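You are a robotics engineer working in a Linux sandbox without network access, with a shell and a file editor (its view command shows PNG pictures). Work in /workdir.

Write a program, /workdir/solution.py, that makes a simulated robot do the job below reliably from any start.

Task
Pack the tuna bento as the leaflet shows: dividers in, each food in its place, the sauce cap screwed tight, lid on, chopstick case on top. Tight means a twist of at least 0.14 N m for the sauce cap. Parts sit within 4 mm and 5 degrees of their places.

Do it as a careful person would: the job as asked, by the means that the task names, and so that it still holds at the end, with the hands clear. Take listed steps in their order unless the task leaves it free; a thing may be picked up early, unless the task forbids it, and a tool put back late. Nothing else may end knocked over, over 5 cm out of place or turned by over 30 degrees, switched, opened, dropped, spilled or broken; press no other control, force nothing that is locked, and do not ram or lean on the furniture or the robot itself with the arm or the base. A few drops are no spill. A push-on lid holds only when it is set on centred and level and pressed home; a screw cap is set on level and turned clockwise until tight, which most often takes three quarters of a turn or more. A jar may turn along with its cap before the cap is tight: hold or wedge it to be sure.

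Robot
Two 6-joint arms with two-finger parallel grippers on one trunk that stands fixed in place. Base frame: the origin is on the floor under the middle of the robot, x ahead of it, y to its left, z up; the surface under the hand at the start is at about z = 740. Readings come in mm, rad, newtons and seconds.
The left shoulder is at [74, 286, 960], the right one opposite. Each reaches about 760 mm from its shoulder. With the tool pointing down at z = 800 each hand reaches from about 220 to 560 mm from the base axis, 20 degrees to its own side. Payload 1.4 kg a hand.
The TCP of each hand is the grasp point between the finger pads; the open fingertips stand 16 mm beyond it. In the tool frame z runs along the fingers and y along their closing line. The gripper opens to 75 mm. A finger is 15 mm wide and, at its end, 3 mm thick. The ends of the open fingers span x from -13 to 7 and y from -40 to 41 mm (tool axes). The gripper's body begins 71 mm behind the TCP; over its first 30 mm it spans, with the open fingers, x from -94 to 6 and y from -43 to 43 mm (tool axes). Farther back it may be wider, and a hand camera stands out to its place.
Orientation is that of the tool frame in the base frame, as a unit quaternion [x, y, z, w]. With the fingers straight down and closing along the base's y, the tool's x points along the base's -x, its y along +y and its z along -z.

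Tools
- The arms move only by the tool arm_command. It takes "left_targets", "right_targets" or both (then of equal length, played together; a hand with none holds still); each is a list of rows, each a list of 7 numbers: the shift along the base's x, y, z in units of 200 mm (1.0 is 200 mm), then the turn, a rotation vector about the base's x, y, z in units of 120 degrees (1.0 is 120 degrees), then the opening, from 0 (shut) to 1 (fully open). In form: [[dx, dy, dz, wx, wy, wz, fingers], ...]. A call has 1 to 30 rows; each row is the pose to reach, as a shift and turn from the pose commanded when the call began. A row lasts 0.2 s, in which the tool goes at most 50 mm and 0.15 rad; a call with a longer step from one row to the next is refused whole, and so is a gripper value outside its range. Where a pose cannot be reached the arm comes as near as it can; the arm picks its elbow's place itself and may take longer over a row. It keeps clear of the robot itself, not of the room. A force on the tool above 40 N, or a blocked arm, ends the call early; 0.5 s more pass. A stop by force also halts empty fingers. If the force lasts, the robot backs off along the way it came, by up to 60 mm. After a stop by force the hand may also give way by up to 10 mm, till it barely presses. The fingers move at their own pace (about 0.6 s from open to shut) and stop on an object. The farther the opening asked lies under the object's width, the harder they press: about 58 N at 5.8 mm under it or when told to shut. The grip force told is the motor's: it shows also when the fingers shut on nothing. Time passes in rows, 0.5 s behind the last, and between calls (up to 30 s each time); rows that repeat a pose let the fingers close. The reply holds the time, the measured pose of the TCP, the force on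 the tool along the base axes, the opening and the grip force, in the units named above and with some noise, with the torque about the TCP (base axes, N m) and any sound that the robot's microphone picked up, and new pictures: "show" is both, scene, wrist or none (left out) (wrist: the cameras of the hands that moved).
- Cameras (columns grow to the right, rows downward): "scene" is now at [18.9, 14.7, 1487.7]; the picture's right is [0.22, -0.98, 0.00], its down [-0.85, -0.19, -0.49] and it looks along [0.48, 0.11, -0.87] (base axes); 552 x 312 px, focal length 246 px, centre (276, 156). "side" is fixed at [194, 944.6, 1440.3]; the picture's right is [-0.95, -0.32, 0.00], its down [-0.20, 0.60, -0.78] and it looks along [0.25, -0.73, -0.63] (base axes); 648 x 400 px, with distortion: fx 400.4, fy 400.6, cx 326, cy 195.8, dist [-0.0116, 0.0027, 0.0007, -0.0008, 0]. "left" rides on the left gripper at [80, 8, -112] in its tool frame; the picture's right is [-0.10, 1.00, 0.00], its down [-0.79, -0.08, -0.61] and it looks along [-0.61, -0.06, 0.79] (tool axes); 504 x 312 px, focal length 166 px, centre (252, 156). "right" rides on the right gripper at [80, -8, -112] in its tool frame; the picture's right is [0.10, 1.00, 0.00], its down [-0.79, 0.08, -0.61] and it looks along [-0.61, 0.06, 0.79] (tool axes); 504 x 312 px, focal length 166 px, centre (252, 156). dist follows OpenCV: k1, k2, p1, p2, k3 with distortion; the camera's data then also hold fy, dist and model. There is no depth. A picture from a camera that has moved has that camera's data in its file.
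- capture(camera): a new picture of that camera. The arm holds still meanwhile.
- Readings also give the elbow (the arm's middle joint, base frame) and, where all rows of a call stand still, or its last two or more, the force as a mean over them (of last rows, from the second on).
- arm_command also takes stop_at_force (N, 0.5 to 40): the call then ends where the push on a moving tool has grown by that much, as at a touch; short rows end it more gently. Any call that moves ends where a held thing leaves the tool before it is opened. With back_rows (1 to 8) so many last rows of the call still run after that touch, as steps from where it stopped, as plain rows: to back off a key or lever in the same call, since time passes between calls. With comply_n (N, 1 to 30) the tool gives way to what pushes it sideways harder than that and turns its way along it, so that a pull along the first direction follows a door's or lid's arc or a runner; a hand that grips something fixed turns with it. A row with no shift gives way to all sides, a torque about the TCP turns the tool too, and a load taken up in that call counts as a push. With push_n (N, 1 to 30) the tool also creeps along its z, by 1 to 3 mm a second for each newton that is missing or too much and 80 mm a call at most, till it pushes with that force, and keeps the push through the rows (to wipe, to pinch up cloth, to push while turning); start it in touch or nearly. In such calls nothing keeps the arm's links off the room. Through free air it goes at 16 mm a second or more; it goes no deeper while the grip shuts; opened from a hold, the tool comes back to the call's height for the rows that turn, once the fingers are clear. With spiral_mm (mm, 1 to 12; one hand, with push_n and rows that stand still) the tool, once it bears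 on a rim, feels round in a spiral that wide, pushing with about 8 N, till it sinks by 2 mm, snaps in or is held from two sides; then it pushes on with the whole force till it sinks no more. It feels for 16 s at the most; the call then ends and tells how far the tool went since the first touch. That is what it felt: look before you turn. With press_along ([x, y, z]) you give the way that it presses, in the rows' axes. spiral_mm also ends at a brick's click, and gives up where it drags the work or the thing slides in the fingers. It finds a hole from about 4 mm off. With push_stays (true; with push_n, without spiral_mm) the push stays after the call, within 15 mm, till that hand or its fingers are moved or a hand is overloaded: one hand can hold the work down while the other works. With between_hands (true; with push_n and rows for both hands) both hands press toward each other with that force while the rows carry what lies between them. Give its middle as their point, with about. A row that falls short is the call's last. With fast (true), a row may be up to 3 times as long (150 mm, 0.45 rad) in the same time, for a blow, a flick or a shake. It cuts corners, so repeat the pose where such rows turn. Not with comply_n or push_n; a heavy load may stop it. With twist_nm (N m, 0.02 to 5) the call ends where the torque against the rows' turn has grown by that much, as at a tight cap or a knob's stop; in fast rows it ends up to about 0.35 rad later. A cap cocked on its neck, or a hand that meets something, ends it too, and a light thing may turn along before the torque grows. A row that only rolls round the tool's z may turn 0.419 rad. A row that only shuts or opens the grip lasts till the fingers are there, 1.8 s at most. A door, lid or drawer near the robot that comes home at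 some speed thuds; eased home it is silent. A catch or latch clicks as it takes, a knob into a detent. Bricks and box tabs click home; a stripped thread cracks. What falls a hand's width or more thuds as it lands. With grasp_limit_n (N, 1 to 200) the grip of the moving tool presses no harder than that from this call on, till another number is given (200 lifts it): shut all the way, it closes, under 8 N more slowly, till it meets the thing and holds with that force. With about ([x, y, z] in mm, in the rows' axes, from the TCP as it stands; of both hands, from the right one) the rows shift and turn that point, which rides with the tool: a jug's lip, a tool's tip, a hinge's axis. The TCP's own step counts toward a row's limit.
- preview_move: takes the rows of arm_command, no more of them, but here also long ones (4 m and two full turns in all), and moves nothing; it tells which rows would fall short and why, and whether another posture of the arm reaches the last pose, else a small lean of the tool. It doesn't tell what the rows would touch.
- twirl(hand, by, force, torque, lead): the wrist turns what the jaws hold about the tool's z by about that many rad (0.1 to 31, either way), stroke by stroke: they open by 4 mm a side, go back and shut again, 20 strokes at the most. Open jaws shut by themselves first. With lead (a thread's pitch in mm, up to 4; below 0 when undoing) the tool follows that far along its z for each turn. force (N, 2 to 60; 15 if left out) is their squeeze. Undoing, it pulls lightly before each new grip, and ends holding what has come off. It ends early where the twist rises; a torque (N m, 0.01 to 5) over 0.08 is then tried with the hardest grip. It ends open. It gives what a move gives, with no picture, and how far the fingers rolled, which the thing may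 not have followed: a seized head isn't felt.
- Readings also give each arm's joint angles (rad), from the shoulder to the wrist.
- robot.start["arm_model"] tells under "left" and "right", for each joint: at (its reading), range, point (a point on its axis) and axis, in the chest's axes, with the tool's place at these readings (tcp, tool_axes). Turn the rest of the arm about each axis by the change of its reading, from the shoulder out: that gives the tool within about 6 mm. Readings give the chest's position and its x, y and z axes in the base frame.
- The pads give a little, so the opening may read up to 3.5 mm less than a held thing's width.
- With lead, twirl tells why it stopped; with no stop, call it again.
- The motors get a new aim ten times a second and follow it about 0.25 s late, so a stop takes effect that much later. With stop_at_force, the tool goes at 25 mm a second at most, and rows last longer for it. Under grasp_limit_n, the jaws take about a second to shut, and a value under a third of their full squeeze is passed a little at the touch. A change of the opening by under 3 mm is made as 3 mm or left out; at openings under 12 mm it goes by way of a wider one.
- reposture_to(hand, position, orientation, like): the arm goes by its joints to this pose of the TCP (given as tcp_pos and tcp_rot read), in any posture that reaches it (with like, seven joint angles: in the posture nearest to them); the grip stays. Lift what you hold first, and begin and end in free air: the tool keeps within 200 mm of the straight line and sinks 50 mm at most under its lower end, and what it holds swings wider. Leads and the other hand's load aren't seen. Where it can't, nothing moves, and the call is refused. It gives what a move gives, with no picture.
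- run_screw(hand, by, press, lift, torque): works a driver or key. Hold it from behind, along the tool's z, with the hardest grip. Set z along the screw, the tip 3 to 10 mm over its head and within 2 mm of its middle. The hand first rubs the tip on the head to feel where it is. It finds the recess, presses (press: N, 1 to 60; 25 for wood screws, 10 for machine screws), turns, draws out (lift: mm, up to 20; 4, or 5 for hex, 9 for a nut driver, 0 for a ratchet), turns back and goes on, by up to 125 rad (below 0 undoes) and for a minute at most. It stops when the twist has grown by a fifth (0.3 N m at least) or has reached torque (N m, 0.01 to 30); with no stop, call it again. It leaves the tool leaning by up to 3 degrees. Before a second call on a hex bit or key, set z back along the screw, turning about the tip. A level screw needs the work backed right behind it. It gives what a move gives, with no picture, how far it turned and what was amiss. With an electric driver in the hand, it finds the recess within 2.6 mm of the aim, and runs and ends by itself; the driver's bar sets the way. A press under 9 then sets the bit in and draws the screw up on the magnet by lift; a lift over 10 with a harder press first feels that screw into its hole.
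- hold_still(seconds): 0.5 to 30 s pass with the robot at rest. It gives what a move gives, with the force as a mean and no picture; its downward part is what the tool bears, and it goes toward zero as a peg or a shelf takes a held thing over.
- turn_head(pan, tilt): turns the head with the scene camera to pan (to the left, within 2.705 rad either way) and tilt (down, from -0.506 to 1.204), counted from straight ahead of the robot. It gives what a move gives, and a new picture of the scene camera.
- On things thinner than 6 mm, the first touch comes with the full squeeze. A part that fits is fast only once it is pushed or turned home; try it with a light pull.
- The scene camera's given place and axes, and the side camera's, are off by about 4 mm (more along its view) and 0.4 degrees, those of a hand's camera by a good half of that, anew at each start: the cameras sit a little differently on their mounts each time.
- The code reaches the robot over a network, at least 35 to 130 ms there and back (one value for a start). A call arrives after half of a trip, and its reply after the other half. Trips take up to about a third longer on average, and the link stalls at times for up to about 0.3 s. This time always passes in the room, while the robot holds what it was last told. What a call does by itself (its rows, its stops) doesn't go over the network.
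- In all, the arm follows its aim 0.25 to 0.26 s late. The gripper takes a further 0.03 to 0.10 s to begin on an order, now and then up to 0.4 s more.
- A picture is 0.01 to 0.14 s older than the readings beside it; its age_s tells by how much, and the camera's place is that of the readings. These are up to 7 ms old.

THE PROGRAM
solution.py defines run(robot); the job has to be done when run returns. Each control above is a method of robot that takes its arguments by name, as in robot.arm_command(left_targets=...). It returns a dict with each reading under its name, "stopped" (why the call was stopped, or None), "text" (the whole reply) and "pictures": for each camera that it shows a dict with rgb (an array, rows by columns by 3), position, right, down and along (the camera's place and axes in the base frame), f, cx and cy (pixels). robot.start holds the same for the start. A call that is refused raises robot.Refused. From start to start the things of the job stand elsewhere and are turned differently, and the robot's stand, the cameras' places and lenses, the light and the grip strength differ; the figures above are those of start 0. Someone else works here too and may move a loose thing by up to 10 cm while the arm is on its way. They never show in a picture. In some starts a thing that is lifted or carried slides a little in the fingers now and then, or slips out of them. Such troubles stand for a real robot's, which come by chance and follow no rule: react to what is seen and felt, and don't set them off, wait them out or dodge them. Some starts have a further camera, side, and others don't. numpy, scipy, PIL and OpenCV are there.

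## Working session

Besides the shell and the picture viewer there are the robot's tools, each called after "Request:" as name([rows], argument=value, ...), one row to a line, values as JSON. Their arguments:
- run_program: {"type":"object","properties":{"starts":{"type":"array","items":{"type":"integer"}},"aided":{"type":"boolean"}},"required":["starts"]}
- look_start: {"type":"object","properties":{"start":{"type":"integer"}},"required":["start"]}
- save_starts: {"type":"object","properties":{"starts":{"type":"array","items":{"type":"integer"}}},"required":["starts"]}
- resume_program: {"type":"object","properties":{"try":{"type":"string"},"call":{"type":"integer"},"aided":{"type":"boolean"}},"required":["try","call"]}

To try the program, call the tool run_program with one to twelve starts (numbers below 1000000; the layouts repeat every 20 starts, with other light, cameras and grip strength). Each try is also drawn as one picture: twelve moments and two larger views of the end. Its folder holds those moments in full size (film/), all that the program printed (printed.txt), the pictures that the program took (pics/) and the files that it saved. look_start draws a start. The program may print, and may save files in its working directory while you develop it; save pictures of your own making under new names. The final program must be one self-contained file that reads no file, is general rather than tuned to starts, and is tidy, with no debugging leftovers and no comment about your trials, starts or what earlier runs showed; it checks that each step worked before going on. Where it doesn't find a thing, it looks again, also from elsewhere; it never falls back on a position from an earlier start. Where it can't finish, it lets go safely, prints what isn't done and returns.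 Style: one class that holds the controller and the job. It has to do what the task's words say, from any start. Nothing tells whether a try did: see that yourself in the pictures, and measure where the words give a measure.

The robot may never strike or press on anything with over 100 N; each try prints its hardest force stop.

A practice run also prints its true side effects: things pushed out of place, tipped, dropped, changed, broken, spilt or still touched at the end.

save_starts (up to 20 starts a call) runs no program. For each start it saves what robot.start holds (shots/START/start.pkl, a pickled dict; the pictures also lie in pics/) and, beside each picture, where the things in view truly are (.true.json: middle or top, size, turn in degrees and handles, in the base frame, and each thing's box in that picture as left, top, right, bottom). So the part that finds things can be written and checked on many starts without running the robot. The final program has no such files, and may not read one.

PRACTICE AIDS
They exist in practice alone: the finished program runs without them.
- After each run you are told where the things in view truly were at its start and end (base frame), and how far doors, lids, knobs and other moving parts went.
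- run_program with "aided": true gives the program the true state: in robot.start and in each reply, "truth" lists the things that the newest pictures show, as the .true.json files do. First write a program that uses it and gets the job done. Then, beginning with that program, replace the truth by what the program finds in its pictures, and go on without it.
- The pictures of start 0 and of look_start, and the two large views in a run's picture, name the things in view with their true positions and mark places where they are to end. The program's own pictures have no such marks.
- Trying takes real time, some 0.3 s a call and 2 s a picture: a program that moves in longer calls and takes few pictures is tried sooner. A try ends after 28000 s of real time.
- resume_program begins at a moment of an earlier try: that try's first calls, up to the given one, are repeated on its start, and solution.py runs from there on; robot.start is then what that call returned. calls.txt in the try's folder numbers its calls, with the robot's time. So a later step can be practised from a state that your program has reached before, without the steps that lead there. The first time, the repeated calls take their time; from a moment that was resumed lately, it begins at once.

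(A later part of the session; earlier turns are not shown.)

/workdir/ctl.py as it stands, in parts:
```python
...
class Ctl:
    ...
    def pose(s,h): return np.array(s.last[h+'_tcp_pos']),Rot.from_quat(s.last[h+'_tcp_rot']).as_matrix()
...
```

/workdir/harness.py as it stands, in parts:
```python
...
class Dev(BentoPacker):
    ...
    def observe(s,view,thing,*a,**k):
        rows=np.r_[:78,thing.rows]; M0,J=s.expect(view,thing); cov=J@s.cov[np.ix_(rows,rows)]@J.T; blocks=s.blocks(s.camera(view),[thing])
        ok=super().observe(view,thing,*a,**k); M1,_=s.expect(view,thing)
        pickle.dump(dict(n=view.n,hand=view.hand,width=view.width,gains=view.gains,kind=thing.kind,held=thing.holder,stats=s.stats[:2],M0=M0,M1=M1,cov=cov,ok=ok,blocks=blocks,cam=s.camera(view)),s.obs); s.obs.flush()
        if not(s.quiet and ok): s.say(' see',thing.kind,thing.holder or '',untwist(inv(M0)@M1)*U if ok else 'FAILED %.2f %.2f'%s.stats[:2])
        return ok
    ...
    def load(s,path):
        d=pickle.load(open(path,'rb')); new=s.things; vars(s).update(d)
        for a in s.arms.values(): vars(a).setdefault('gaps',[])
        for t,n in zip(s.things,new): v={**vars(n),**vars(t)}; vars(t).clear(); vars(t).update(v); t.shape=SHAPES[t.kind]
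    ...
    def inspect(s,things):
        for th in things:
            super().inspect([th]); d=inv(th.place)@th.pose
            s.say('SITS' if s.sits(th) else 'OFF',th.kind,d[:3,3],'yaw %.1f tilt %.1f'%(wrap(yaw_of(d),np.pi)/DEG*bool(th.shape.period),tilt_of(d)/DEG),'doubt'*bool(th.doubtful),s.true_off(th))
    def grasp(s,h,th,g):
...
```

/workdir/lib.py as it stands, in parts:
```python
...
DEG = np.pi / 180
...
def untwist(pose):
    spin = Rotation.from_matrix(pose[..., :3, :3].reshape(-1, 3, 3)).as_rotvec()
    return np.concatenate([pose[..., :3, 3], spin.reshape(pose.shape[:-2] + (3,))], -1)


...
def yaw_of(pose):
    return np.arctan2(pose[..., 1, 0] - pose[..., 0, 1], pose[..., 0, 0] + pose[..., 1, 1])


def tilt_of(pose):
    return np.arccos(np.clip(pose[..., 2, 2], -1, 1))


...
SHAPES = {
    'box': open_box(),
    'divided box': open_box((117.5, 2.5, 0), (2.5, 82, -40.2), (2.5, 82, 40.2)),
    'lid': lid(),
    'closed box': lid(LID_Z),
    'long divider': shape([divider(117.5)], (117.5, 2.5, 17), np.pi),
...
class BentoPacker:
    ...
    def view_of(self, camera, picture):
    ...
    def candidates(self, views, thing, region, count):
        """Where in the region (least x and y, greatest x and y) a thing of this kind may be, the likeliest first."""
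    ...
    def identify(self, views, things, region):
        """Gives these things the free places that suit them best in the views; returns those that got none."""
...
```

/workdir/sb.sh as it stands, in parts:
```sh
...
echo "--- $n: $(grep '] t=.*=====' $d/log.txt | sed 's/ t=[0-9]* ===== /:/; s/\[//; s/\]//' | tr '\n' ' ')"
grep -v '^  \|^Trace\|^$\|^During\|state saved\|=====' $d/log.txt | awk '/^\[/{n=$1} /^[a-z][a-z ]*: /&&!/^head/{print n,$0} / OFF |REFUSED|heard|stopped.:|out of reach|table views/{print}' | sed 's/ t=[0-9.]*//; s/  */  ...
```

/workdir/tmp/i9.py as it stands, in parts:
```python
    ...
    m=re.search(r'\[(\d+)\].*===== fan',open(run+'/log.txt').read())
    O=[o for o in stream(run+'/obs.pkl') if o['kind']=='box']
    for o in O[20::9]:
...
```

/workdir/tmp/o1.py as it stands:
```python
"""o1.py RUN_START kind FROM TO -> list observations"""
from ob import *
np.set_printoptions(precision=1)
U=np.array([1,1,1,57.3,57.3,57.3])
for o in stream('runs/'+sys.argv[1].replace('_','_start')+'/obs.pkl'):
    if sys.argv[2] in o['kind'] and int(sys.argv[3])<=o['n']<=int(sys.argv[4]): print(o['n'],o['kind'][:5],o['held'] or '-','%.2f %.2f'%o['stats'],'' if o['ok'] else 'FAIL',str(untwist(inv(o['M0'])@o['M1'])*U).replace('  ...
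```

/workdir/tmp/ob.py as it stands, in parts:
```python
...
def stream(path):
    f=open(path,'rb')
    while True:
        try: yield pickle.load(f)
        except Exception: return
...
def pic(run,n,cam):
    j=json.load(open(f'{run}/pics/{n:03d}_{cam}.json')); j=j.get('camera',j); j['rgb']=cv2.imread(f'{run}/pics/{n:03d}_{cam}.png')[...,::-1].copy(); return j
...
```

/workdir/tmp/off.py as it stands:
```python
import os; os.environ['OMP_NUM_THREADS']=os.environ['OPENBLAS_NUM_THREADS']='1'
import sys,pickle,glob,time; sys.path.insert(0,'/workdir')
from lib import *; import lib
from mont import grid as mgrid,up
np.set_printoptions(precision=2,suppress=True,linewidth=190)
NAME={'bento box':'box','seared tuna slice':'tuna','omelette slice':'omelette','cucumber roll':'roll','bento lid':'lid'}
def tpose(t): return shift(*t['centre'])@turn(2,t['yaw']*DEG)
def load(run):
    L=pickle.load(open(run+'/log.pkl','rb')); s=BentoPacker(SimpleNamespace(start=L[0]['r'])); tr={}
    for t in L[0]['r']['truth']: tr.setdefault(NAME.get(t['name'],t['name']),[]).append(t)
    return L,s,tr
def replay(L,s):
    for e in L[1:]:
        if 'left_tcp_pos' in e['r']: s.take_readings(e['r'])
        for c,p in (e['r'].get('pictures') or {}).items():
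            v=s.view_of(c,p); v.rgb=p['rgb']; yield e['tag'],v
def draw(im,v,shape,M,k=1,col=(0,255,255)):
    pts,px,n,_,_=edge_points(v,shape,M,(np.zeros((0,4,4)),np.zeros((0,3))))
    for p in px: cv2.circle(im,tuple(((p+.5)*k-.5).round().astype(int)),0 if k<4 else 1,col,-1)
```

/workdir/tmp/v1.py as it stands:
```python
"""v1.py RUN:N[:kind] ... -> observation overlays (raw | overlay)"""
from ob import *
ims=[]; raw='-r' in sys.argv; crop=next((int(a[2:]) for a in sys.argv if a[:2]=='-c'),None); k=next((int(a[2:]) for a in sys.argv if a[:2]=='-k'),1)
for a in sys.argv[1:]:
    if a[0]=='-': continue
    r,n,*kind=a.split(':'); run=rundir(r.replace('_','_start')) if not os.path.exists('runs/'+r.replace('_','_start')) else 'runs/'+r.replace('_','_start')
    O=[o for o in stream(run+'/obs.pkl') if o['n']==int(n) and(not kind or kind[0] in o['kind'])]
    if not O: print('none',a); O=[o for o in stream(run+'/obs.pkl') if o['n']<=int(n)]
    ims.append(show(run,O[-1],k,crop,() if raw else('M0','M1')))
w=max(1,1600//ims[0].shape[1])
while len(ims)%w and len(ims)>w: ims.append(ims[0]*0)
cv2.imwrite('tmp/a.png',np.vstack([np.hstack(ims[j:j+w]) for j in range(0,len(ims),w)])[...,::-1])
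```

View /workdir/tmp/a.png

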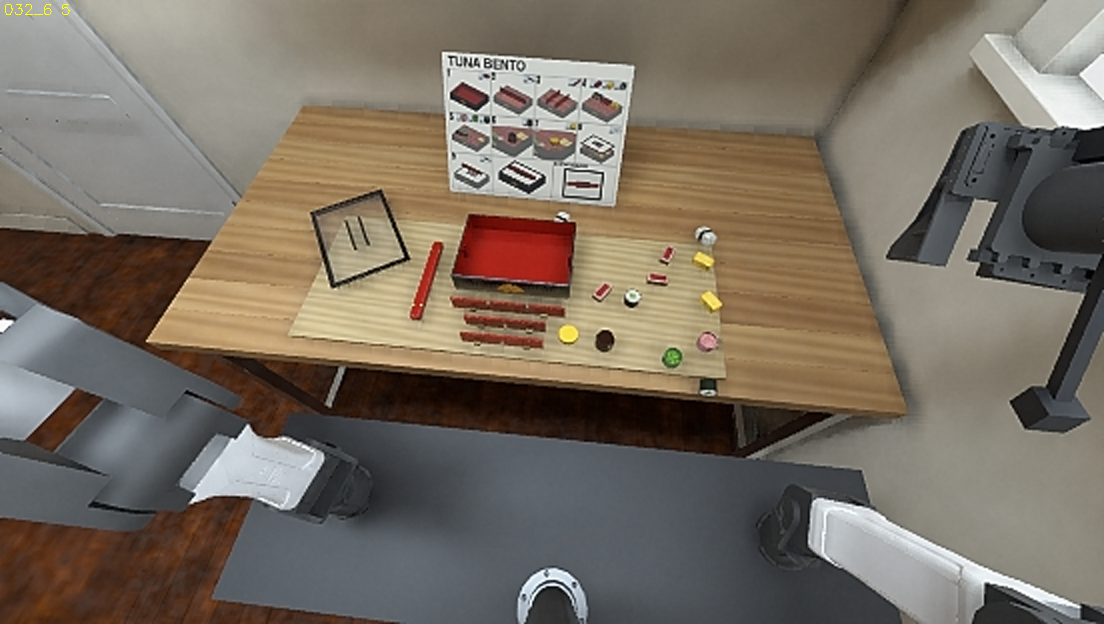

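```bash
cd /workdir && cat > tmp/r1.py <<'EOF'
from ob import *
T=pickle.load(open('tmp/truths.pkl','rb'))
for run in sorted(glob.glob('runs/03[12]_start*')+glob.glob('runs/02[34]_start*')):
    n=int(run.split('start')[1])%20
    F=[f for f in sorted(glob.glob(run+'/pics/*_scene.png')) if '/000_' not in f]
    if not F: continue
    p=pic(run,int(F[0].split('/')[-1][:3]),'scene')
    s=BentoPacker(SimpleNamespace(start=pickle.load(open(f'shots/{n}/start.pkl','rb'))))
    v=[s.view_of('scene',p)]; s.identify(v,[s.box],(200,-400,800,600))
    rack=SimpleNamespace(kind='rack', shape=SHAPES['rack'], tumbled=False)
    R=s.candidates(v,rack,(200,-400,800,600),4)
    t=[t for t in T[n] if t['name']=='long divider'][0]; b=[t for t in T[n] if t['name']=='bento box'][0]
    print(run[5:],'box',(s.box.pose[:2,3]-b['centre'][:2]).round(0),' | '.join('%s %.0f m%.0f'%((r.pose[:2,3]-t['centre'][:2]+[38,0]).round(0),yaw_of(r.pose)/DEG,r.merit) for r in R[:3]))
EOF
python tmp/r1.py
```

```text
023_start0 box [-2.  1.] [-2.  1.] -90 m6174 | [-2. 18.] -92 m2363 | [ -3. -24.] 90 m1781
023_start1 box [-4. -4.] [-2. -4.] -90 m7152 | [-1. 12.] -91 m3279 | [-40.  -0.] 90 m2963
023_start2 box [3. 4.] [4. 4.] -90 m5964 | [  4. -11.] -90 m4039 | [ 4. 28.] 90 m2299
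023_start3 box [-8. -1.] [-8. -1.] -90 m6798 | [-7. 21.] 89 m2474 | [ -8. -28.] 90 m2303
023_start4 box [ 3. -7.] [ 2. -6.] -90 m6623 | [ 2. -2.] -90 m6015 | [  2. -29.] 90 m1809
023_start5 box [ 3. -4.] [ 1. -8.] -90 m4829 | [2. 6.] -90 m3268 | [  2. -31.] 90 m1664
023_start6 box [-3.  2.] [-5. -1.] -90 m6299 | [-4.  1.] -91 m5935 | [ -4. -26.] 90 m1997
023_start7 box [-16.  -0.] [-14.  -2.] -90 m6491 | [-13.   4.] -89 m6296 | [-13. -24.] -90 m3107
023_start8 box [ 4. -1.] [-1. -1.] -90 m5935 | [ -1. -26.] 90 m2443 | [-0. 23.] 90 m2260
023_start9 box [ 4. -8.] [ 2. -5.] -90 m6382 | [  2. -17.] -91 m4904 | [ 2. 16.] 89 m2184
024_start10 box [-12.  -3.] [-13.  -2.] -89 m5149 | [-13. -29.] 90 m1404 | [-12.  21.] 90 m1385
024_start11 box [-10.   1.] [-7. -1.] -91 m6357 | [-7.  4.] -91 m6156 | [ -7. -32.] 90 m1848
024_start12 box [10. -7.] [ 2. -5.] -90 m6371 | [  3. -18.] -91 m4243 | [ 3. 21.] 89 m2270
024_start13 box [-6. -6.] [-2. -3.] -91 m5900 | [ -2. -24.] -91 m2707 | [-3. 23.] 89 m2112
024_start14 box [ 1. -8.] [ 3. -6.] -91 m6620 | [  3. -24.] -91 m2560 | [3. 9.] 88 m2295
024_start15 box [-8. -1.] [-7. -1.] -89 m7161 | [ -6. -35.] 91 m2979 | [-6. 23.] 92 m2403
024_start16 box [3. 4.] [1. 6.] -91 m5845 | [  1. -10.] -90 m2806 | [ 1. 33.] 90 m1998
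024_start17 box [-8. -3.] [-7. -2.] -90 m5198 | [-7. 11.] 91 m1408 | [ -8. -28.] 88 m1285
024_start18 box [ 2. -9.] [ 3. -7.] -90 m6645 | [  2. -10.] -90 m6423 | [  3. -28.] -90 m3809
024_start19 box [-7.  4.] [-7.  2.] -90 m5622 | [-7. 28.] 90 m2096
031_start0 box [-4. -1.] [-2.  2.] -90 m6117 | [-3. -9.] -90 m4436 | [-2. 27.] 89 m1958
031_start1 box [ -4. -10.] [-2. -3.] -90 m6386 | [ -1. -15.] -90 m5039 | [-1. 23.] 89 m2304
031_start2 box [2. 1.] [4. 2.] -89 m6128 | [ 4. 16.] -90 m4545 | [ 4. 36.] 89 m1939
031_start3 box [-8.  1.] [-8. -2.] -90 m7226 | [-8. 20.] 90 m2189 | [ -9. -27.] 89 m2115
031_start4 box [ 3. -7.] [ 2. -5.] -89 m6498 | [  3. -19.] -89 m3707 | [ 2. 16.] 90 m1903
031_start5 box [-0. -4.] [ 2. -3.] -90 m4916 | [ 2. 10.] -90 m2498 | [  2. -30.] 91 m1757
031_start6 box [-4. -1.] [-5. -2.] -91 m6859 | [-4.  1.] -91 m6394 | [ -4. -20.] -92 m3234
031_start7 box [-16.  -2.] [-14.  -3.] -89 m6715 | [-13.   4.] -90 m6089 | [-14. -25.] -90 m2939
032_start0 box [-1.  0.] [-2.  1.] -90 m6320 | [-2. 15.] -91 m2708 | [ -2. -24.] 90 m1783
032_start1 box [-5. -9.] [-1. -6.] -90 m6798 | [-1.  6.] -90 m5696 | [ -2. -27.] -90 m3045
032_start2 box [2. 1.] [4. 2.] -89 m6070 | [ 4. 11.] -90 m4917 | [ 4. 36.] 90 m1922
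032_start3 box [-7.  0.] [-8. -2.] -90 m7463 | [ -8. -13.] -90 m6017 | [-7. 14.] 88 m2204
032_start4 box [ 2. -6.] [ 2. -6.] -90 m6573 | [ 2. -2.] -90 m5848 | [  3. -29.] 90 m1799
032_start5 box [-1. -4.] [ 2. -3.] -90 m5114 | [ 2. -2.] -90 m5106 | [  3. -30.] 91 m1770
032_start6 box [-3. -2.] [-5. -2.] -91 m5827 | [ -5. -15.] -91 m4198 | [-4. 23.] 89 m2176
032_start7 box [-16.  -1.] [-14.  -1.] -89 m6748 | [-13. -13.] -90 m4552 | [-13.  12.] -90 m3923
```

```bash
cd /workdir && cat > tmp/o2.py <<'EOF'
"""o2.py RUN_START kind FROM TO -> observations with room poses"""
from ob import *
np.set_printoptions(precision=1)
U=np.array([1,1,1,57.3,57.3,57.3])
for o in stream('runs/'+sys.argv[1].replace('_','_start')+'/obs.pkl'):
    if any(k in o['kind'] for k in sys.argv[2].split(',')) and int(sys.argv[3])<=o['n']<=int(sys.argv[4]):
        W=o['cam']@o['M1']; print(o['n'],o['hand'][0],o['kind'][:5],o['held'] or '-','%.2f %.2f'%o['stats'],'' if o['ok'] else 'FAIL',str(untwist(inv(o['M0'])@o['M1'])*U).replace('  ',' '),'at',W[:3,3],'yaw %.1f tilt %.1f'%(yaw_of(W)/DEG,tilt_of(W)/DEG))
EOF
python tmp/o2.py 032_6 box,long 0 35; python tmp/o2.py 031_6 box,long 0 35
```

```text
7 l box - 0.50 0.98  [ 17.1 15.8 -28.8  6.  -0.3  1.1] at [575.2 140.4 777.5] yaw 90.2 tilt 0.3
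9 l box - 0.37 0.97  [-1.2 0.4 -4.8 1.  0. -0.2] at [578.3 138.7 777.5] yaw 89.5 tilt 0.2
11 l box - 0.62 0.99  [ 1.8 0.4 -1.9 0.5 0.3 -0.1] at [581.1 138.3 777.5] yaw 89.3 tilt 0.2
13 l box - 0.52 0.84  [-0.2 -4.5 1.8 -0.2 -0.4 0.1] at [582.6 138.  777.5] yaw 89.1 tilt 0.1
13 l long  - 0.59 0.75  [ 5.1 16.3 0.2 0.2 -0. -0.6] at [420.  143.5 767. ] yaw 89.1 tilt 0.1
15 l box - 0.62 0.99  [-0.3 -0.1 -0.3 0.1 0.1 -0. ] at [585.4 138.5 777.5] yaw 89.3 tilt 0.2
17 l box - 0.28 0.97  [ 4.4 -0.1 1.5 0. -0.1 0.2] at [583.9 139.8 777.5] yaw 89.2 tilt 0.2
17 l long  - 0.72 0.24 FAIL [-0. 0. 0. 0. 0. -0.] at [418.6 143.6 767. ] yaw 89.0 tilt 0.1
19 l box - 0.25 0.98  [ 2.6 0.9 -1.9 0.4 -0.2 0.1] at [582.7 140.5 777.6] yaw 89.2 tilt 0.2
22 r box - 0.41 0.98  [24. 20.8 40.2 -3.3 -4.  1.4] at [577.  131.9 777.5] yaw 88.1 tilt 0.2
24 r box - 0.52 0.98  [ -5.8  4.9 -12.3  1.2  0.6 -0.2] at [575.  128.  777.5] yaw 87.6 tilt 0.2
26 r box - 0.77 0.90  [-3. -2.7 -1.2 -0.3 0.1 -0.1] at [574.5 127.  777.5] yaw 87.5 tilt 0.2
28 r box - 0.44 0.90  [ 9.3 3.6 6.7 -0.1 -0.4 0.4] at [572.6 124.3 777.6] yaw 87.1 tilt 0.2
28 r long  - 0.08 0.60 FAIL [ 0. -0. -0. -0. -0. -0.] at [408.1 143.5 767. ] yaw 87.0 tilt 0.1
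30 r box - 0.35 0.97  [-2.1 -0.4 -1.4 0.5 -0. -0.2] at [572.5 123.8 777.6] yaw 87.1 tilt 0.1
30 r long  - 0.01 0.50 FAIL [ 0. 0. 0. 0. -0. 0.] at [408.  143.5 767. ] yaw 87.0 tilt 0.1
32 r box - 0.49 0.93  [-2.7 -2.1 -2.7 0.1 0.2 -0.2] at [572.3 123.1 777.6] yaw 87.1 tilt 0.1
32 r long  - 0.21 0.45  [12.3 2.3 1.6 0. -0.5 0.5] at [407.8 154.4 767.2] yaw 87.1 tilt 0.2
34 r box - 0.43 0.98  [ 1. -2.  2.6 -0.2 -0.1 -0. ] at [572.5 119.6 777.4] yaw 86.9 tilt 0.1
34 r long  - 0.80 0.38  [ 2.3 0.3 -0.3 -0.1 -0.  0. ] at [407.7 156.5 767.1] yaw 87.1 tilt 0.2
7 l box - 0.54 0.68  [ 16.6 21.3 -23.9  1.5  1.2 -1.3] at [546.2 149.3 777.5] yaw 85.9 tilt 0.7
9 l box - -0.09 0.91 FAIL [ 0. 0. -0. 0. 0. 0.] at [546.2 149.3 777.5] yaw 85.9 tilt 0.7
11 l box - 0.19 0.93 FAIL [ 0. 0. -0. 0. 0. 0.] at [546.2 149.3 777.5] yaw 85.9 tilt 0.7
13 l box - 0.34 0.68 FAIL [ 0. 0. 0. 0. -0. -0.] at [546.2 149.3 777.5] yaw 85.9 tilt 0.7
15 l box - 0.30 0.97 FAIL [ 0. 0. -0. -0. 0. -0.] at [546.2 149.3 777.5] yaw 85.9 tilt 0.7
17 l box - 0.08 0.93  [-19.1 -20.7  7.9  2.3  1.9  0.8] at [564.8 141.3 777.5] yaw 83.8 tilt 0.8
19 l box - 0.49 0.79 FAIL [ 0. 0. 0. 0. -0. 0.] at [564.8 141.3 777.5] yaw 83.8 tilt 0.8
21 l box - -0.03 0.89 FAIL [ 0. 0. 0. 0. -0. 0.] at [564.8 141.3 777.5] yaw 83.8 tilt 0.8
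23 l box - 0.45 0.79 FAIL [-0. 0. -0. 0. 0. -0.] at [564.8 141.3 777.5] yaw 83.8 tilt 0.8
25 l box - 0.49 0.81 FAIL [ 0. 0. -0. 0. -0. -0.] at [564.8 141.3 777.5] yaw 83.8 tilt 0.8
27 l box - 0.63 0.88 FAIL [0. 0. 0. 0. 0. 0.] at [564.8 141.3 777.5] yaw 83.8 tilt 0.8
29 l box - 0.44 0.93 FAIL [ 0. -0. -0. -0. 0. -0.] at [564.8 141.3 777.5] yaw 83.8 tilt 0.8
31 l box - 0.34 0.81 FAIL [ 0. 0. 0. -0. 0. -0.] at [564.8 141.3 777.5] yaw 83.8 tilt 0.8
33 l box - 0.56 0.76 FAIL [ 0. 0. 0. 0. -0. -0.] at [564.8 141.3 777.5] yaw 83.8 tilt 0.8
```

```bash
cd /workdir && cat tmp/c1.py; python tmp/c1.py 032_3 74 90; python tmp/o2.py 032_3 lid 57 132; python tmp/v1.py 032_3:76:lid 032_3:82:lid 032_3:88:lid
```

```text
"""c1.py RUN_S FROM TO [hand]: list calls"""
from ob import *
np.set_printoptions(precision=1); h=(sys.argv[4:] or ['left'])[0]
for n,name,kw,r in stream('runs/'+sys.argv[1].replace('_','_start')+'/calls.pkl'):
    if int(sys.argv[2])<=n<=int(sys.argv[3]) and name!='capture': print(n,name[:3],[k[0]+str(len(kw[k])) for k in kw if 'targets' in k],np.array(r[h+'_tcp_pos']),'F',np.array(r[h+'_ft_force']),'T',np.round(r[h+'_torque'],2).tolist(),'w',r[h+'_width'],'q6 %.2f'%r[h+'_joint angles'][6])
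75 arm ['r21'] [ 138.2  537.  1092.9] F [1.1 0.8 1.2] T [-0.01, 0.08, -0.02] w 75.1 q6 0.00
76 arm ['l19'] [510.9 609.8 832.9] F [-6.1 -5.9  0.3] T [-0.06, 0.12, 0.06] w 52.9 q6 -0.78
78 arm ['l6'] [510.6 611.9 799.4] F [-2.  -0.2  2.6] T [-0.03, -0.03, -0.06] w 52.9 q6 -0.78
80 arm ['l5'] [511.4 612.1 786.1] F [-2.2 -0.8  4.7] T [-0.08, 0.08, -0.03] w 52.9 q6 -0.77
82 arm ['l3'] [515.7 612.4 786.2] F [-1.   0.8  3.4] T [0.01, 0.14, 0.05] w 52.9 q6 -0.77
83 arm ['l3'] [516.2 611.9 785.8] F [-0.3  1.6  4.4] T [-0.15, -0.02, -0.05] w 52.9 q6 -0.77
84 arm ['l3'] [516.1 612.  785.5] F [-0.7  1.   4.7] T [-0.2, -0.01, 0.0] w 52.9 q6 -0.77
85 arm ['l3'] [515.3 611.4 785.2] F [-3.5 -2.9  5.2] T [-0.18, -0.02, 0.04] w 52.9 q6 -0.77
86 arm ['l3'] [515.3 611.3 785.3] F [-3.  -1.1  5.3] T [-0.19, -0.03, 0.01] w 52.9 q6 -0.77
87 arm ['l3'] [515.3 611.2 785.2] F [-2.  -1.5  5.8] T [-0.18, 0.01, -0.02] w 52.9 q6 -0.77
88 arm ['l1'] [516.3 610.6 786.7] F [1.2 0.6 2.9] T [-0.13, 0.09, -0.01] w 52.9 q6 -0.77
90 arm ['l8'] [516.9 609.9 841.1] F [ 0.6  0.5 -3. ] T [0.01, -0.08, -0.06] w 52.9 q6 -0.77
77 l lid - 0.35 0.85  [-0.1 0.6 1.2 -0.7 -0.1 0.2] at [503.8 604.4 760.2] yaw 169.2 tilt 0.3
79 l lid - 0.39 0.88  [-0.7 0.  0.5 0.1 0.1 -0. ] at [504.2 604.3 760.4] yaw 169.2 tilt 0.2
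81 l lid - 0.27 0.84  [ 0.1 0.1 -0.1 0.  0.  0. ] at [504.1 604.3 760.3] yaw 169.3 tilt 0.2
89 l lid - 0.30 0.82  [ 0.1 -1.  0.7 -0.3 -0.  0. ] at [504.  604.6 760.5] yaw 169.3 tilt 0.3
92 l lid - 0.48 0.97  [-1.4 -0.4 2.8 0. -0.5 -0.2] at [503.3 605.  761.4] yaw 169.5 tilt 0.6
94 l lid - 0.14 0.94  [-0.7 0.9 -2.5 -0.3 0.2 -0.2] at [505.1 604.1 761. ] yaw 169.4 tilt 0.1
96 l lid - 0.33 1.00  [ 2.1 -0.7 0.1 -0.1 0.1 0.1] at [505.2 605.5 761.3] yaw 169.3 tilt 0.3
98 l lid - 0.27 0.86  [ 2.1 -0. -1.1 0. -0.3 -0. ] at [504.5 606.  761.1] yaw 169.3 tilt 0.2
100 l lid - 0.42 0.89  [-0.1 -0.2 0.3 0.  0. -0. ] at [504.5 606.1 761.2] yaw 169.3 tilt 0.2
102 l lid - 0.13 0.89  [ 0.1 0.2 0.1 0. -0. -0. ] at [504.5 606.  761.2] yaw 169.3 tilt 0.2
110 l lid - 0.10 0.78  [ 0.3 0.2 -0.2 -0. -0.1 0. ] at [504.5 606.1 761.2] yaw 169.3 tilt 0.2
113 l lid - 0.14 0.97  [-1.6 -2.5 -1.1 -0.1 -0.1 -0.4] at [506.2 608.5 759.4] yaw 169.5 tilt 0.1
115 l lid - 0.50 0.96  [ 1.5 1.8 2.  0.1 -0.1 -0.1] at [504.3 606.7 760.5] yaw 169.3 tilt 0.2
117 l lid - 0.08 0.99  [ 1.4 0.3 -1.5 -0.1 -0.2 -0. ] at [503.9 606.1 760. ] yaw 169.4 tilt 0.3
120 l lid - 0.37 0.86  [-1.1 0.3 0.5 -0.3 0.1 -0.2] at [504.2 605.6 760.1] yaw 169.4 tilt 0.2
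122 l lid - 0.40 0.86  [-0.5 -0.1 0.6 -0.1 0.1 -0.1] at [504.3 605.6 760.2] yaw 169.3 tilt 0.2
124 l lid - 0.22 0.81  [-0.  0.2 0. -0.1 -0. -0. ] at [504.3 605.5 760.2] yaw 169.3 tilt 0.2
132 l lid - 0.24 0.79  [-0.1 -0.4 0.6 -0.2 0.1 -0. ] at [504.3 605.4 760.3] yaw 169.3 tilt 0.2
none 032_3:76:lid
none 032_3:82:lid
none 032_3:88:lid
```

```bash
cd /workdir && python tmp/v1.py -k2 -c150 032_3:77:lid 032_3:81:lid; grep -n "PICK lid" -A3 runs/03[12]_start*/log.txt | grep "PICK\|grasp\|get round" | sed 's/ t=[0-9.]*//; s/  */ /g; s/runs.//; s/log.txt//' | cut -c1-150
```

```text
031_start0/:59:[80] PICK lid left [428.8 482.1 759.8] tilt 0 tool tilt 1 askew 0 open 53/33 cost 0.0/0.3 -> [414.7 603.6 751. ] yaw 179 tilt 0
031_start0/-60-[90] grasp miss [-1. -0.1 0.9 0.4 -0.4 -0.1] width 35.0 force 29.0
031_start0/-61-[102] PICK case left [480.4 264.2 758.8] tilt 0 tool tilt 0 askew 0 open 42/22 cost 0.1/0.1 -> [305.2 305.2 759. ] yaw 89 tilt 0
031_start0/-62-[114] grasp miss [ 1. -0.2 1.7 -0. 0.3 0.1] width 21.4 force 22.3
031_start0/:269:[1244] PICK lid left [413.8 605.8 751.3] tilt 0 tool tilt 0 askew 0 open 53/33 cost 0.0/0.0 -> [507.8 286.5 809.6] yaw 88 tilt 0
031_start0/-270-[1251] grasp miss [ 0.7 -1.2 1.9 0.1 0.3 0. ] width 35.0 force 29.6
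031_start2/:111:[79] PICK lid left [441.5 437.8 759.6] tilt 0 tool tilt 0 askew 0 open 53/33 cost 0.0/0.0 -> [390.5 586.3 751. ] yaw 164 tilt 0
031_start2/-112-[87] grasp miss [ 0.4 -1.4 2. 0.1 0.1 -0.1] width 35.3 force 30.0
031_start2/-113-[100] PICK case left [426.4 216. 759. ] tilt 0 tool tilt 0 askew 0 open 42/22 cost 0.0/0.0 -> [251.5 242.9 759. ] yaw 89 tilt 0
031_start2/-114-[107] grasp miss [ 1.2 0.1 0.7 -0.2 0.5 0.2] width 21.7 force 22.2
031_start3/:12:[78] PICK lid left [501.8 607.4 759.6] tilt 0 tool tilt 45 askew 0 open 53/33 cost 0.9/3.8 -> [386.8 825.5 751. ] yaw -90 tilt 0
031_start3/-13-box: the fingers do not get round the lid
031_start3/:16:[100] PICK lid left [501.8 608.5 759.7] tilt 0 tool tilt 45 askew 0 open 53/33 cost 2.4/5.3 -> [386.8 825.5 751. ] yaw -90 tilt 0
031_start3/-17-[115] grasp miss [ 3.9 -1.9 2. 0.3 0.3 -0.2] width 34.8 force 25.6
031_start3/-18-[132] PICK case left [467.5 421.7 758.8] tilt 0 tool tilt 0 askew 0 open 42/22 cost 0.1/1.4 -> [358.6 450.4 759. ] yaw 120 tilt 0
031_start3/-19-[142] grasp miss [-3.1 -0.3 -0.1 0.5 -0.4 0. ] width 21.5 force 25.9
031_start3/:206:[1466] PICK lid left [384.6 824.9 751.1] tilt 0 tool tilt 36 askew 1 open 53/33 cost 1.2/3.9 -> [460.4 507.8 809.5] yaw 120 tilt 0
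031_start3/-207-[1491] grasp miss [ 2.4 -1.4 2.2 0.5 0.8 -0.3] width 35.1 force 26.5
031_start3/:213:[1513] PICK lid left [382.9 824.9 751.1] tilt 0 tool tilt 36 askew 1 open 53/33 cost 1.2/3.8 -> [460. 507.2 809.9] yaw 120 tilt 0
031_start3/-214-[1533] grasp miss [ 1.8 -0.7 2.6 0.7 0.7 0.1] width 35.1 force 26.1
031_start3/:220:[1558] PICK lid left [381.7 823.7 751.2] tilt 0 tool tilt 35 askew 1 open 53/33 cost 1.2/3.7 -> [461.3 507.9 810.3] yaw 120 tilt 0
031_start3/-221-[1571] grasp miss [ 2.3 0.2 2.5 0.1 0.8 -0. ] width 35.1 force 25.9
031_start4/:80:[84] PICK lid left [350.8 404.5 759.6] tilt 1 tool tilt 1 askew 0 open 53/33 cost 0.0/0.0 -> [398.4 585.5 751. ] yaw -1 tilt 0
031_start4/-81-[95] grasp miss [-0.7 0.4 0.5 -0.1 -0.1 -0.1] width 35.1 force 29.8
031_start4/-82-[108] PICK box left [473.6 15.2 777.4] tilt 0 tool tilt 0 askew 0 open 25/5 cost 0.0/0.0 -> [470.5 269.8 777.5] yaw 89 tilt 0
031_start4/-83-[118] grasp miss [ 0.8 -0. 1. 0.1 0.4 -0.1] width 4.9 force 50.2
031_start5/:94:[73] PICK lid left [483.6 435. 759.3] tilt 0 tool tilt 8 askew 0 open 53/33 cost 0.2/1.1 -> [412.9 653.2 751. ] yaw 90 tilt 0
031_start5/-95-[81] grasp miss [-1. -1.2 0.4 0.3 -0.2 0. ] width 35.2 force 30.1
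031_start5/-96-[92] PICK case left [454.8 258.1 759. ] tilt 0 tool tilt 0 askew 0 open 42/22 cost 0.0/0.0 -> [354.4 277.9 759. ] yaw 90 tilt 0
031_start5/-97-[102] grasp miss [ 2. -0.5 0.9 0.2 0.9 -0.1] width 21.6 force 20.2
032_start0/:66:[79] PICK lid left [430.4 481.3 759.5] tilt 0 tool tilt 1 askew 0 open 53/33 cost 0.0/0.3 -> [411.9 606.3 751. ] yaw 180 tilt 0
032_start0/-67-[89] grasp miss [ 0.4 0.4 -0.7 0.2 -0.1 -0.2] width 35.0 force 28.8
032_start0/-68-[102] PICK case left [479.9 263.9 759. ] tilt 0 tool tilt 0 askew 0 open 42/22 cost 0.0/0.0 -> [304.7 307.1 759. ] yaw 90 tilt 0
032_start0/-69-[109] grasp miss [ 0.9 0.4 1.5 0.3 0.5 -0.2] width 21.3 force 22.3
032_start0/:236:[1102] PICK lid left [409.6 607.8 751.4] tilt 0 tool tilt 0 askew 0 open 53/33 cost 0.0/0.0 -> [508.1 290.7 809.5] yaw -91 tilt 0
032_start0/-237-[1111] grasp miss [-0.5 0.7 -1.7 -0.2 -0. -0.1] width 35.2 force 29.9
032_start2/:107:[88] PICK lid left [443.6 433.7 759.9] tilt 1 tool tilt 1 askew 0 open 53/33 cost 0.0/0.0 -> [395.1 578.3 751. ] yaw 164 tilt 0
032_start2/-108-[99] grasp miss [ 1. -1. 0.8 0.1 0.1 0. ] width 35.0 force 29.2
032_start2/-109-[111] PICK case left [423.1 216.9 759. ] tilt 0 tool tilt 0 askew 0 open 42/22 cost 0.0/0.0 -> [284.9 265.1 759. ] yaw 89 tilt 0
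032_start2/-110-[120] grasp miss [ 0.2 0.4 -0.1 0.4 0.3 -0. ] width 21.3 force 21.9
032_start3/:12:[74] PICK lid left [504. 605.4 759.7] tilt 0 tool tilt 45 askew 0 open 53/33 cost 0.9/3.7 -> [385.8 823.8 751. ] yaw -89 tilt 0
032_start3/-13-box: the fingers do not get round the lid
032_start3/:17:[96] PICK lid left [505.2 605.5 761.3] tilt 0 tool tilt 45 askew 0 open 53/33 cost 2.4/5.2 -> [385.8 823.8 751. ] yaw -89 tilt 0
032_start3/-18-box: the fingers do not get round the lid
032_start3/:21:[117] PICK lid left [503.9 606.1 760. ] tilt 0 tool tilt 45 askew 0 open 53/33 cost 3.9/6.7 -> [385.8 823.8 751. ] yaw -89 tilt 0
032_start3/-22-box: the fingers do not get round the lid
032_start4/:79:[97] PICK lid left [351.4 405.8 759.4] tilt 0 tool tilt 0 askew 0 open 53/33 cost 0.0/0.0 -> [401.3 586. 751. ] yaw -1 tilt 0
032_start4/-80-[111] grasp miss [-0.6 -0. 1. 0. -0.2 -0.1] width 35.1 force 29.2
032_start4/-81-[125] PICK box left [474.4 15.7 777.6] tilt 0 tool tilt 0 askew 0 open 25/5 cost 0.0/0.0 -> [472.9 270.2 777.5] yaw 89 tilt 0
032_start4/-82-[136] grasp miss [ 0.1 0.4 -1. 0.2 -0. 0. ] width 4.9 force 49.6
032_start4/:253:[1101] PICK lid left [404.2 586.3 751.1] tilt 0 tool tilt 0 askew 0 open 53/33 cost 0.0/0.0 -> [466.1 267.8 809.6] yaw -91 tilt 0
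032_start4/-254-[1108] grasp miss [ 0.8 -1. 0.8 0.1 0.3 0.1] width 35.1 force 28.2
032_start5/:86:[85] PICK lid left [483. 441.1 759.8] tilt 0 tool tilt 16 askew 0 open 53/33 cost 0.3/1.3 -> [418.4 655.9 751. ] yaw 90 tilt 0
032_start5/-87-[93] grasp miss [ 1.1 -0.1 1.8 0.1 -0. 0.1] width 35.2 force 31.1
032_start5/-88-[106] PICK case left [436.4 259.7 758.3] tilt 0 tool tilt 0 askew 0 open 42/22 cost 0.2/0.2 -> [357.3 311.1 759. ] yaw 90 tilt 0
032_start5/-89-[116] grasp miss [-1.3 -1. -0.2 -0. -0.2 0.3] width 21.6 force 23.2
032_start5/:247:[1065] PICK lid left [418.6 651.5 751. ] tilt 0 tool tilt 8 askew 0 open 53/33 cost 0.2/0.2 -> [491.5 357. 809.8] yaw -91 tilt 0
032_start5/-248-[1073] grasp miss [ 1.3 -0.1 0.9 -0.3 0. -0.1] width 35.2 force 30.9
032_start6/:70:[104] PICK lid left [629.1 495.9 759.9] tilt 0 tool tilt 32 askew 0 open 53/33 cost 0.7/2.6 -> [410.3 742.1 751. ] yaw 87 tilt 0
032_start6/-71-[118] grasp miss [ 1.6 -0.3 2.1 0.3 -0. -0. ] width 35.0 force 28.0
032_start6/-72-[131] PICK case left [521.4 308.8 759. ] tilt 0 tool tilt 0 askew 0 open 42/22 cost 0.0/0.0 -> [332.7 400.6 759. ] yaw -93 tilt 0
032_start6/-73-[140] grasp miss [ 2.7 -0.1 -0.1 -0.2 0.7 0.1] width 21.4 force 22.9
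```

```bash
cd /workdir && python tmp/o2.py 032_2 box,long 159 228 | cut -c1-130; python tmp/c1.py 032_2 186 227;  python tmp/v1.py 032_2:161:long 032_2:192:box 032_2:194:box 032_2:206:box 032_2:208:box 032_2:220:box
```

```text
161 l long  left 0.56 0.81  [-0.5 -0. -0.1 0.  0.1 0.1] at [336.9   8.1 820. ] yaw 89.5 tilt 0.4
164 l box - 0.59 0.67  [-1.3 -1.7 -0.5 -0.2 -0.2 0.2] at [462.6 293.1 777.3] yaw -90.8 tilt 0.1
166 l box - 0.54 0.71  [-0.1 -0.4 -0.4 -0. -0.1 -0. ] at [462.5 293.4 777.2] yaw -90.8 tilt 0.1
168 l box - 0.56 0.78  [-0.2 -1. -0.5 -0.2 0. -0. ] at [462.3 293.4 777.1] yaw -90.8 tilt 0.1
176 l box - 0.57 0.79  [ 0.3 -0.8 -0.2 -0.1 -0. -0.1] at [462.1 293.3 777.1] yaw -90.9 tilt 0.1
184 l box - 0.62 0.77  [ 0.1 -0.1 0.1 -0.  0. -0. ] at [462.1 293.2 777.2] yaw -90.9 tilt 0.1
192 l box - 0.56 0.78  [-0.1 -0.  0.1 0.  0. -0. ] at [462.  293.2 777.2] yaw -90.9 tilt 0.1
194 l box - 0.55 0.77  [-0.1 -0.1 -0.3 -0.  0.  0.1] at [462.  293.2 777.1] yaw -90.9 tilt 0.1
198 l box - 0.59 0.78  [ 0.  0.3 -0.3 -0.  0.  0.1] at [462.4 293.1 777.1] yaw -90.8 tilt 0.1
202 l box - 0.61 0.77  [-0.2 -0.7 0.1 -0.  0.  0. ] at [461.8 293.3 777.1] yaw -90.8 tilt 0.1
206 l box - 0.60 0.75  [ 0.6 0.2 0.2 0. -0. -0. ] at [461.8 292.8 777.1] yaw -90.8 tilt 0.1
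208 l box - 0.59 0.74  [-0. -0.3 -0.5 -0.1 0.  0. ] at [461.9 292.7 777.1] yaw -90.8 tilt 0.1
212 l box - 0.56 0.79  [-0.3 -0.5 -0.2 -0. -0.  0.1] at [461.6 293.  777.1] yaw -90.6 tilt 0.1
216 l box - 0.64 0.77  [ 0.  0.2 -0.1 -0. -0. -0.1] at [461.9 293.1 777.1] yaw -90.7 tilt 0.1
220 l box - 0.58 0.77  [ 0.5 -0.4 -0.4 -0.1 -0. -0.1] at [461.8 292.6 777.1] yaw -90.8 tilt 0.1
224 l long  left 0.41 0.76  [ 3.7 -0.7 0.6 0. -3.  1.1] at [338.9  13.4 818.1] yaw 90.5 tilt 3.8
227 l box - -0.76 0.00 FAIL [0. 0. 0. 0. 0. 0.] at [461.9 292.6 777.1] yaw -90.8 tilt 0.1
227 l box - -0.73 0.00 FAIL [0. 0. 0. 0. 0. 0.] at [461.9 292.6 777.1] yaw -90.8 tilt 0.1
186 arm ['l3'] [461.3 260.7 825.6] F [0.7 0.2 2.8] T [-0.22, -0.06, 0.1] w 4.2 q6 1.55
187 arm ['l3'] [461.2 260.7 825.6] F [0.5 1.1 2.3] T [-0.31, -0.08, 0.09] w 4.2 q6 1.55
188 arm ['l3'] [461.2 260.8 825.6] F [1.2 0.5 2.5] T [-0.28, -0.04, 0.08] w 4.2 q6 1.55
189 arm ['l3'] [460.8 261.1 825.8] F [-0.5  1.1  1.8] T [-0.28, -0.1, 0.11] w 4.2 q6 1.55
190 arm ['l3'] [460.8 261.  825.8] F [0.1 0.4 1.7] T [-0.29, -0.11, 0.11] w 4.2 q6 1.55
191 arm ['l1'] [461.6 260.5 825.8] F [-1.8 -0.4  1. ] T [-0.12, -0.06, 0.1] w 4.2 q6 1.55
193 arm ['l5'] [462.7 260.7 820.4] F [0.5 2.2 6.1] T [-0.39, 0.06, -0.03] w 4.2 q6 1.55
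195 arm ['l30'] [464.  260.2 819.9] F [6.9 2.6 2.2] T [-0.25, 0.06, 0.05] w 4.2 q6 1.54
196 arm ['l9'] [463.1 260.6 819.3] F [-7.1  1.4  4.1] T [-0.32, -0.08, -0.09] w 4.2 q6 1.55
197 arm ['l4'] [463.1 260.5 819.4] F [-7.5  2.2  3.7] T [-0.32, -0.12, -0.1] w 4.2 q6 1.55
199 arm ['l30'] [465.5 259.5 817. ] F [6.5 2.1 1.6] T [-0.28, 0.07, 0.06] w 4.2 q6 1.53
200 arm ['l9'] [463.7 259.9 816.2] F [-6.3  1.2  2.9] T [-0.29, -0.09, -0.06] w 4.2 q6 1.56
201 arm ['l4'] [463.6 259.7 816.5] F [-3.6  0.8  1.2] T [-0.22, -0.1, 0.0] w 4.2 q6 1.56
203 arm ['l30'] [467.2 260.3 814.1] F [6.8 2.3 1.3] T [-0.29, 0.06, 0.09] w 4.2 q6 1.53
204 arm ['l9'] [462.1 260.9 813.4] F [-6.7  1.6  2.7] T [-0.27, -0.07, -0.05] w 4.2 q6 1.56
205 arm ['l4'] [461.2 261.4 814.8] F [-2.2  0.2 -3. ] T [-0.11, -0.03, -0.02] w 4.2 q6 1.56
207 arm ['l6'] [461.6 261.5 812.7] F [-1.5  1.6 13. ] T [-0.02, 0.08, -0.05] w 4.2 q6 1.56
209 arm ['l30'] [467.2 261.3 813.7] F [6.6 1.5 2.8] T [-0.22, 0.08, 0.09] w 4.2 q6 1.55
210 arm ['l9'] [467.4 262.1 812.6] F [-6.5  0.   4.9] T [0.04, -0.1, -0.04] w 4.2 q6 1.55
211 arm ['l4'] [467.5 261.8 812.2] F [-1.4  1.9 10.8] T [0.07, 0.03, -0.04] w 4.2 q6 1.55
213 arm ['l30'] [469.5 261.2 813.5] F [5.4 2.1 2.8] T [-0.28, 0.07, 0.04] w 4.2 q6 1.54
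214 arm ['l9'] [469.  261.7 813. ] F [-7.2  1.5  4.4] T [-0.07, -0.11, -0.06] w 4.2 q6 1.55
215 arm ['l4'] [469.4 261.8 812.5] F [ 0.5  1.7 11.8] T [0.1, 0.1, -0.08] w 4.2 q6 1.55
217 arm ['l30'] [471.5 262.7 813.3] F [6.9 2.3 3. ] T [-0.29, 0.02, 0.05] w 4.2 q6 1.54
218 arm ['l9'] [468.4 262.8 812.5] F [-6.3  1.5  5. ] T [-0.09, -0.06, -0.11] w 4.2 q6 1.55
219 arm ['l4'] [468.8 262.8 812.1] F [ 1.3  2.3 11.9] T [0.0, 0.06, -0.1] w 4.2 q6 1.55
221 arm ['l9'] [466.2 261.6 865.6] F [ 1.5  0.8 -3.2] T [-0.03, -0.02, -0.02] w 4.2 q6 1.55
222 arm ['l30'] [379.1 127.  846.3] F [0.1 0.  2.1] T [0.1, 0.03, 0.07] w 4.2 q6 0.13
223 arm ['l22'] [342.1  53.5 830.2] F [ 1.2 -1.5  1.9] T [0.05, 0.05, 0.04] w 4.2 q6 -0.76
225 arm ['l30'] [396.  153.5 848.9] F [ 4.6 -4.7 -1.6] T [-0.03, 0.03, -0.42] w 4.2 q6 0.54
226 arm ['l26'] [462.9 267.2 850.7] F [ 4.2  0.3 -0.4] T [-0.07, -0.01, -0.07] w 4.2 q6 1.55
```

View /workdir/tmp/a.png

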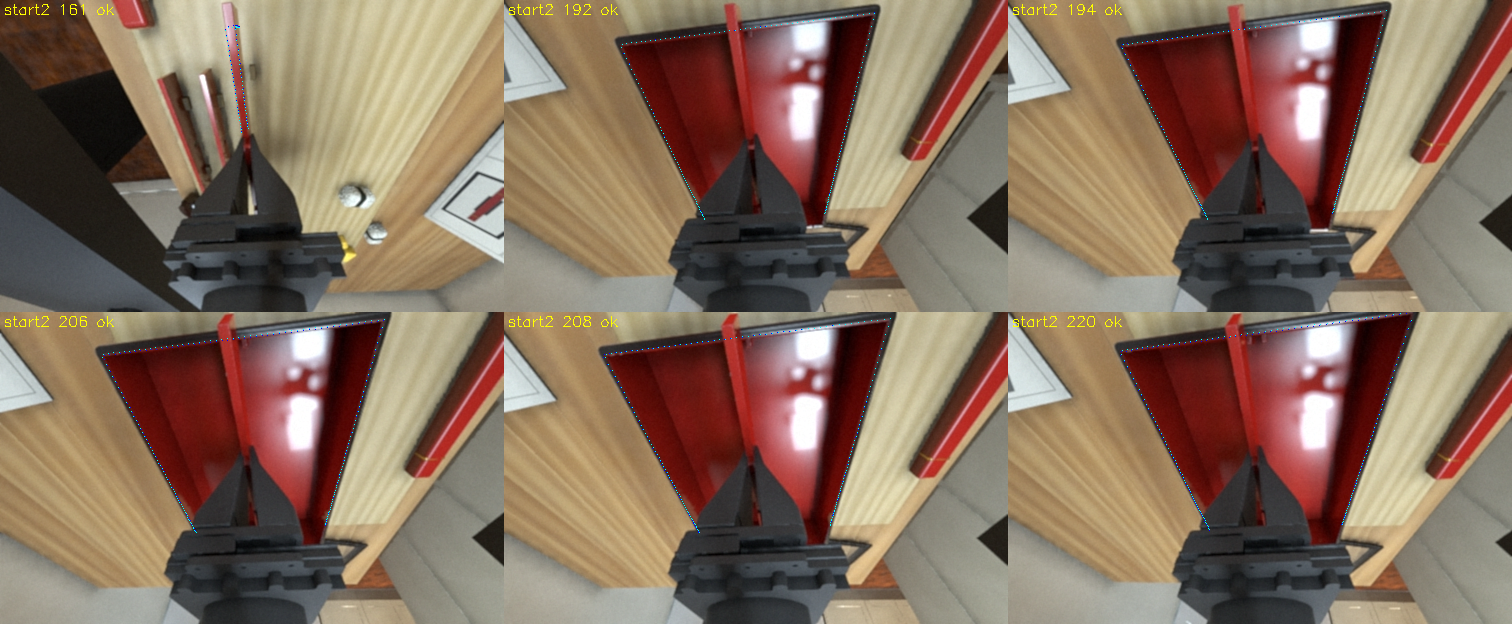

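```bash
cd /workdir && python tmp/o1.py 032_2 long 0 162 | cut -c1-130; python tmp/o1.py 032_2 short 0 330 | cut -c1-130;  python tmp/v1.py 032_2:150:long 032_2:152:long 032_2:292:short 032_2:306:short 032_2:316:box 032_2:330:box
```

```text
29 long  - 0.37 0.65  [-33.7  8.9 -3.9 -0.3  0.4 -1.9] sd [9.4 9.3 1.9 0.4 0.4 1.2]
31 long  - 0.65 0.47  [19.5 -1.3 -0.8 -0.1 -0.2 -0.3] sd [6.3 2.1 2.2 0.4 0.4 0.3]
34 long  - 0.77 0.79  [ 0.5 1.8 1.4 0. -0.  0.2] sd [2.4 1.4 1.7 0.4 0.3 0.3]
70 long  - 0.88 0.81  [ 3.7 1.7 4.2 0. -0.6 0.4] sd [2.6 2.8 2.2 0.5 0.4 0.3]
72 long  - 0.80 0.72  [ 4.4 1.  1.9 0. -0.5 0.1] sd [2.4 1.9 1.5 0.4 0.4 0.3]
88 long  - 0.83 0.29 FAIL [ 0. 0. 0. -0. 0. -0.] sd [1.6 1.1 0.9 0.3 0.3 0.2]
151 long  - 0.84 0.86  [ 1.1 -0. -0.6 0.1 -0.1 0. ] sd [2.1 1.6 1.3 0.4 0.4 0.3]
153 long  - 0.79 0.68  [-0.2 -0.7 0.1 -0. -0.  0.1] sd [1. 0.9 1.1 0.3 0.3 0.2]
155 long  - 0.75 0.57  [ 0.2 0.1 -0.1 0. -0.1 0.1] sd [1.2 0.8 1.1 0.3 0.3 0.2]
158 long  - 0.63 0.47  [-0. -0.1 0. -0. -0. -0. ] sd [1.2 0.6 1.1 0.3 0.3 0.2]
161 long  left 0.56 0.81  [-0.5 -0. -0.1 0.  0.1 0.1] sd [1. 0.5 1.6 0.5 0.7 0.2]
70 short - 0.60 0.80  [ 6.6 -1.6 0.5 0.1 0.2 -0.2] sd [3.7 3.6 1.2 0.4 0.4 0.9]
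70 short - 0.47 0.63  [ 4.1 -1.6 0.7 0.1 -0.1 -0.2] sd [3.5 3.5 1.1 0.4 0.3 0.9]
72 short - 0.86 0.92  [-0.6 -0.1 -0.7 0.  0.2 -0.1] sd [1.7 0.8 1.2 0.4 0.3 0.3]
72 short - 0.71 0.81  [ 0.  0.3 0.1 0.1 -0. -0. ] sd [1.4 0.6 1. 0.4 0.3 0.2]
86 short - 0.72 0.25 FAIL [-0. 0. 0. -0. 0. 0.] sd [1.4 2. 1.5 0.5 0.4 0.3]
88 short - 0.77 0.18 FAIL [ 0. -0. 0. 0. -0. 0.] sd [0.9 1. 0.9 0.3 0.2 0.2]
88 short - 0.74 0.42  [ 4.2 -1.2 1.3 0.1 -0.2 -0.1] sd [1. 0.9 0.9 0.3 0.2 0.2]
230 short - 0.82 0.89  [ 0.2 2.  0.1 0.2 -0.1 0.1] sd [1.7 1.5 1.2 0.4 0.3 0.3]
230 short - 0.84 0.83  [-1.  0.4 1.1 0.  0.2 -0.1] sd [0.7 0.6 1. 0.3 0.3 0.2]
242 short - 0.78 0.76  [-0.9 -1.1 0.8 -0.2 0.1 0.1] sd [1.1 1.3 1.1 0.3 0.3 0.2]
242 short - 0.66 0.84  [-0.9 0.4 0.9 -0.  0.1 0. ] sd [0.8 0.4 0.9 0.3 0.2 0.2]
293 short - 0.76 0.89  [ 0.7 0.1 -0.1 0.1 -0.1 -0.1] sd [1.6 1.3 1.1 0.3 0.3 0.3]
295 short - 0.69 0.79  [ 0.1 0.5 0.1 0.1 0. -0.1] sd [1.1 0.8 1. 0.3 0.3 0.2]
298 short - 0.67 0.78  [ 0.2 -0.2 0.1 0.1 0. -0. ] sd [0.7 0.6 0.9 0.3 0.2 0.2]
300 short - 0.57 0.57  [ 0.2 0.5 -0.2 0.1 -0.1 -0.1] sd [1. 0.8 0.9 0.3 0.3 0.2]
303 short - 0.47 0.53  [ 0.1 0.4 -0.1 0.1 -0. -0.1] sd [0.6 0.5 0.9 0.3 0.2 0.1]
306 short left 0.33 0.95  [ 0.2 0. -0.2 -0.1 0.1 0. ] sd [1. 0.5 1.6 0.7 1.1 0.3]
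none 032_2:150:long
none 032_2:152:long
none 032_2:292:short
```

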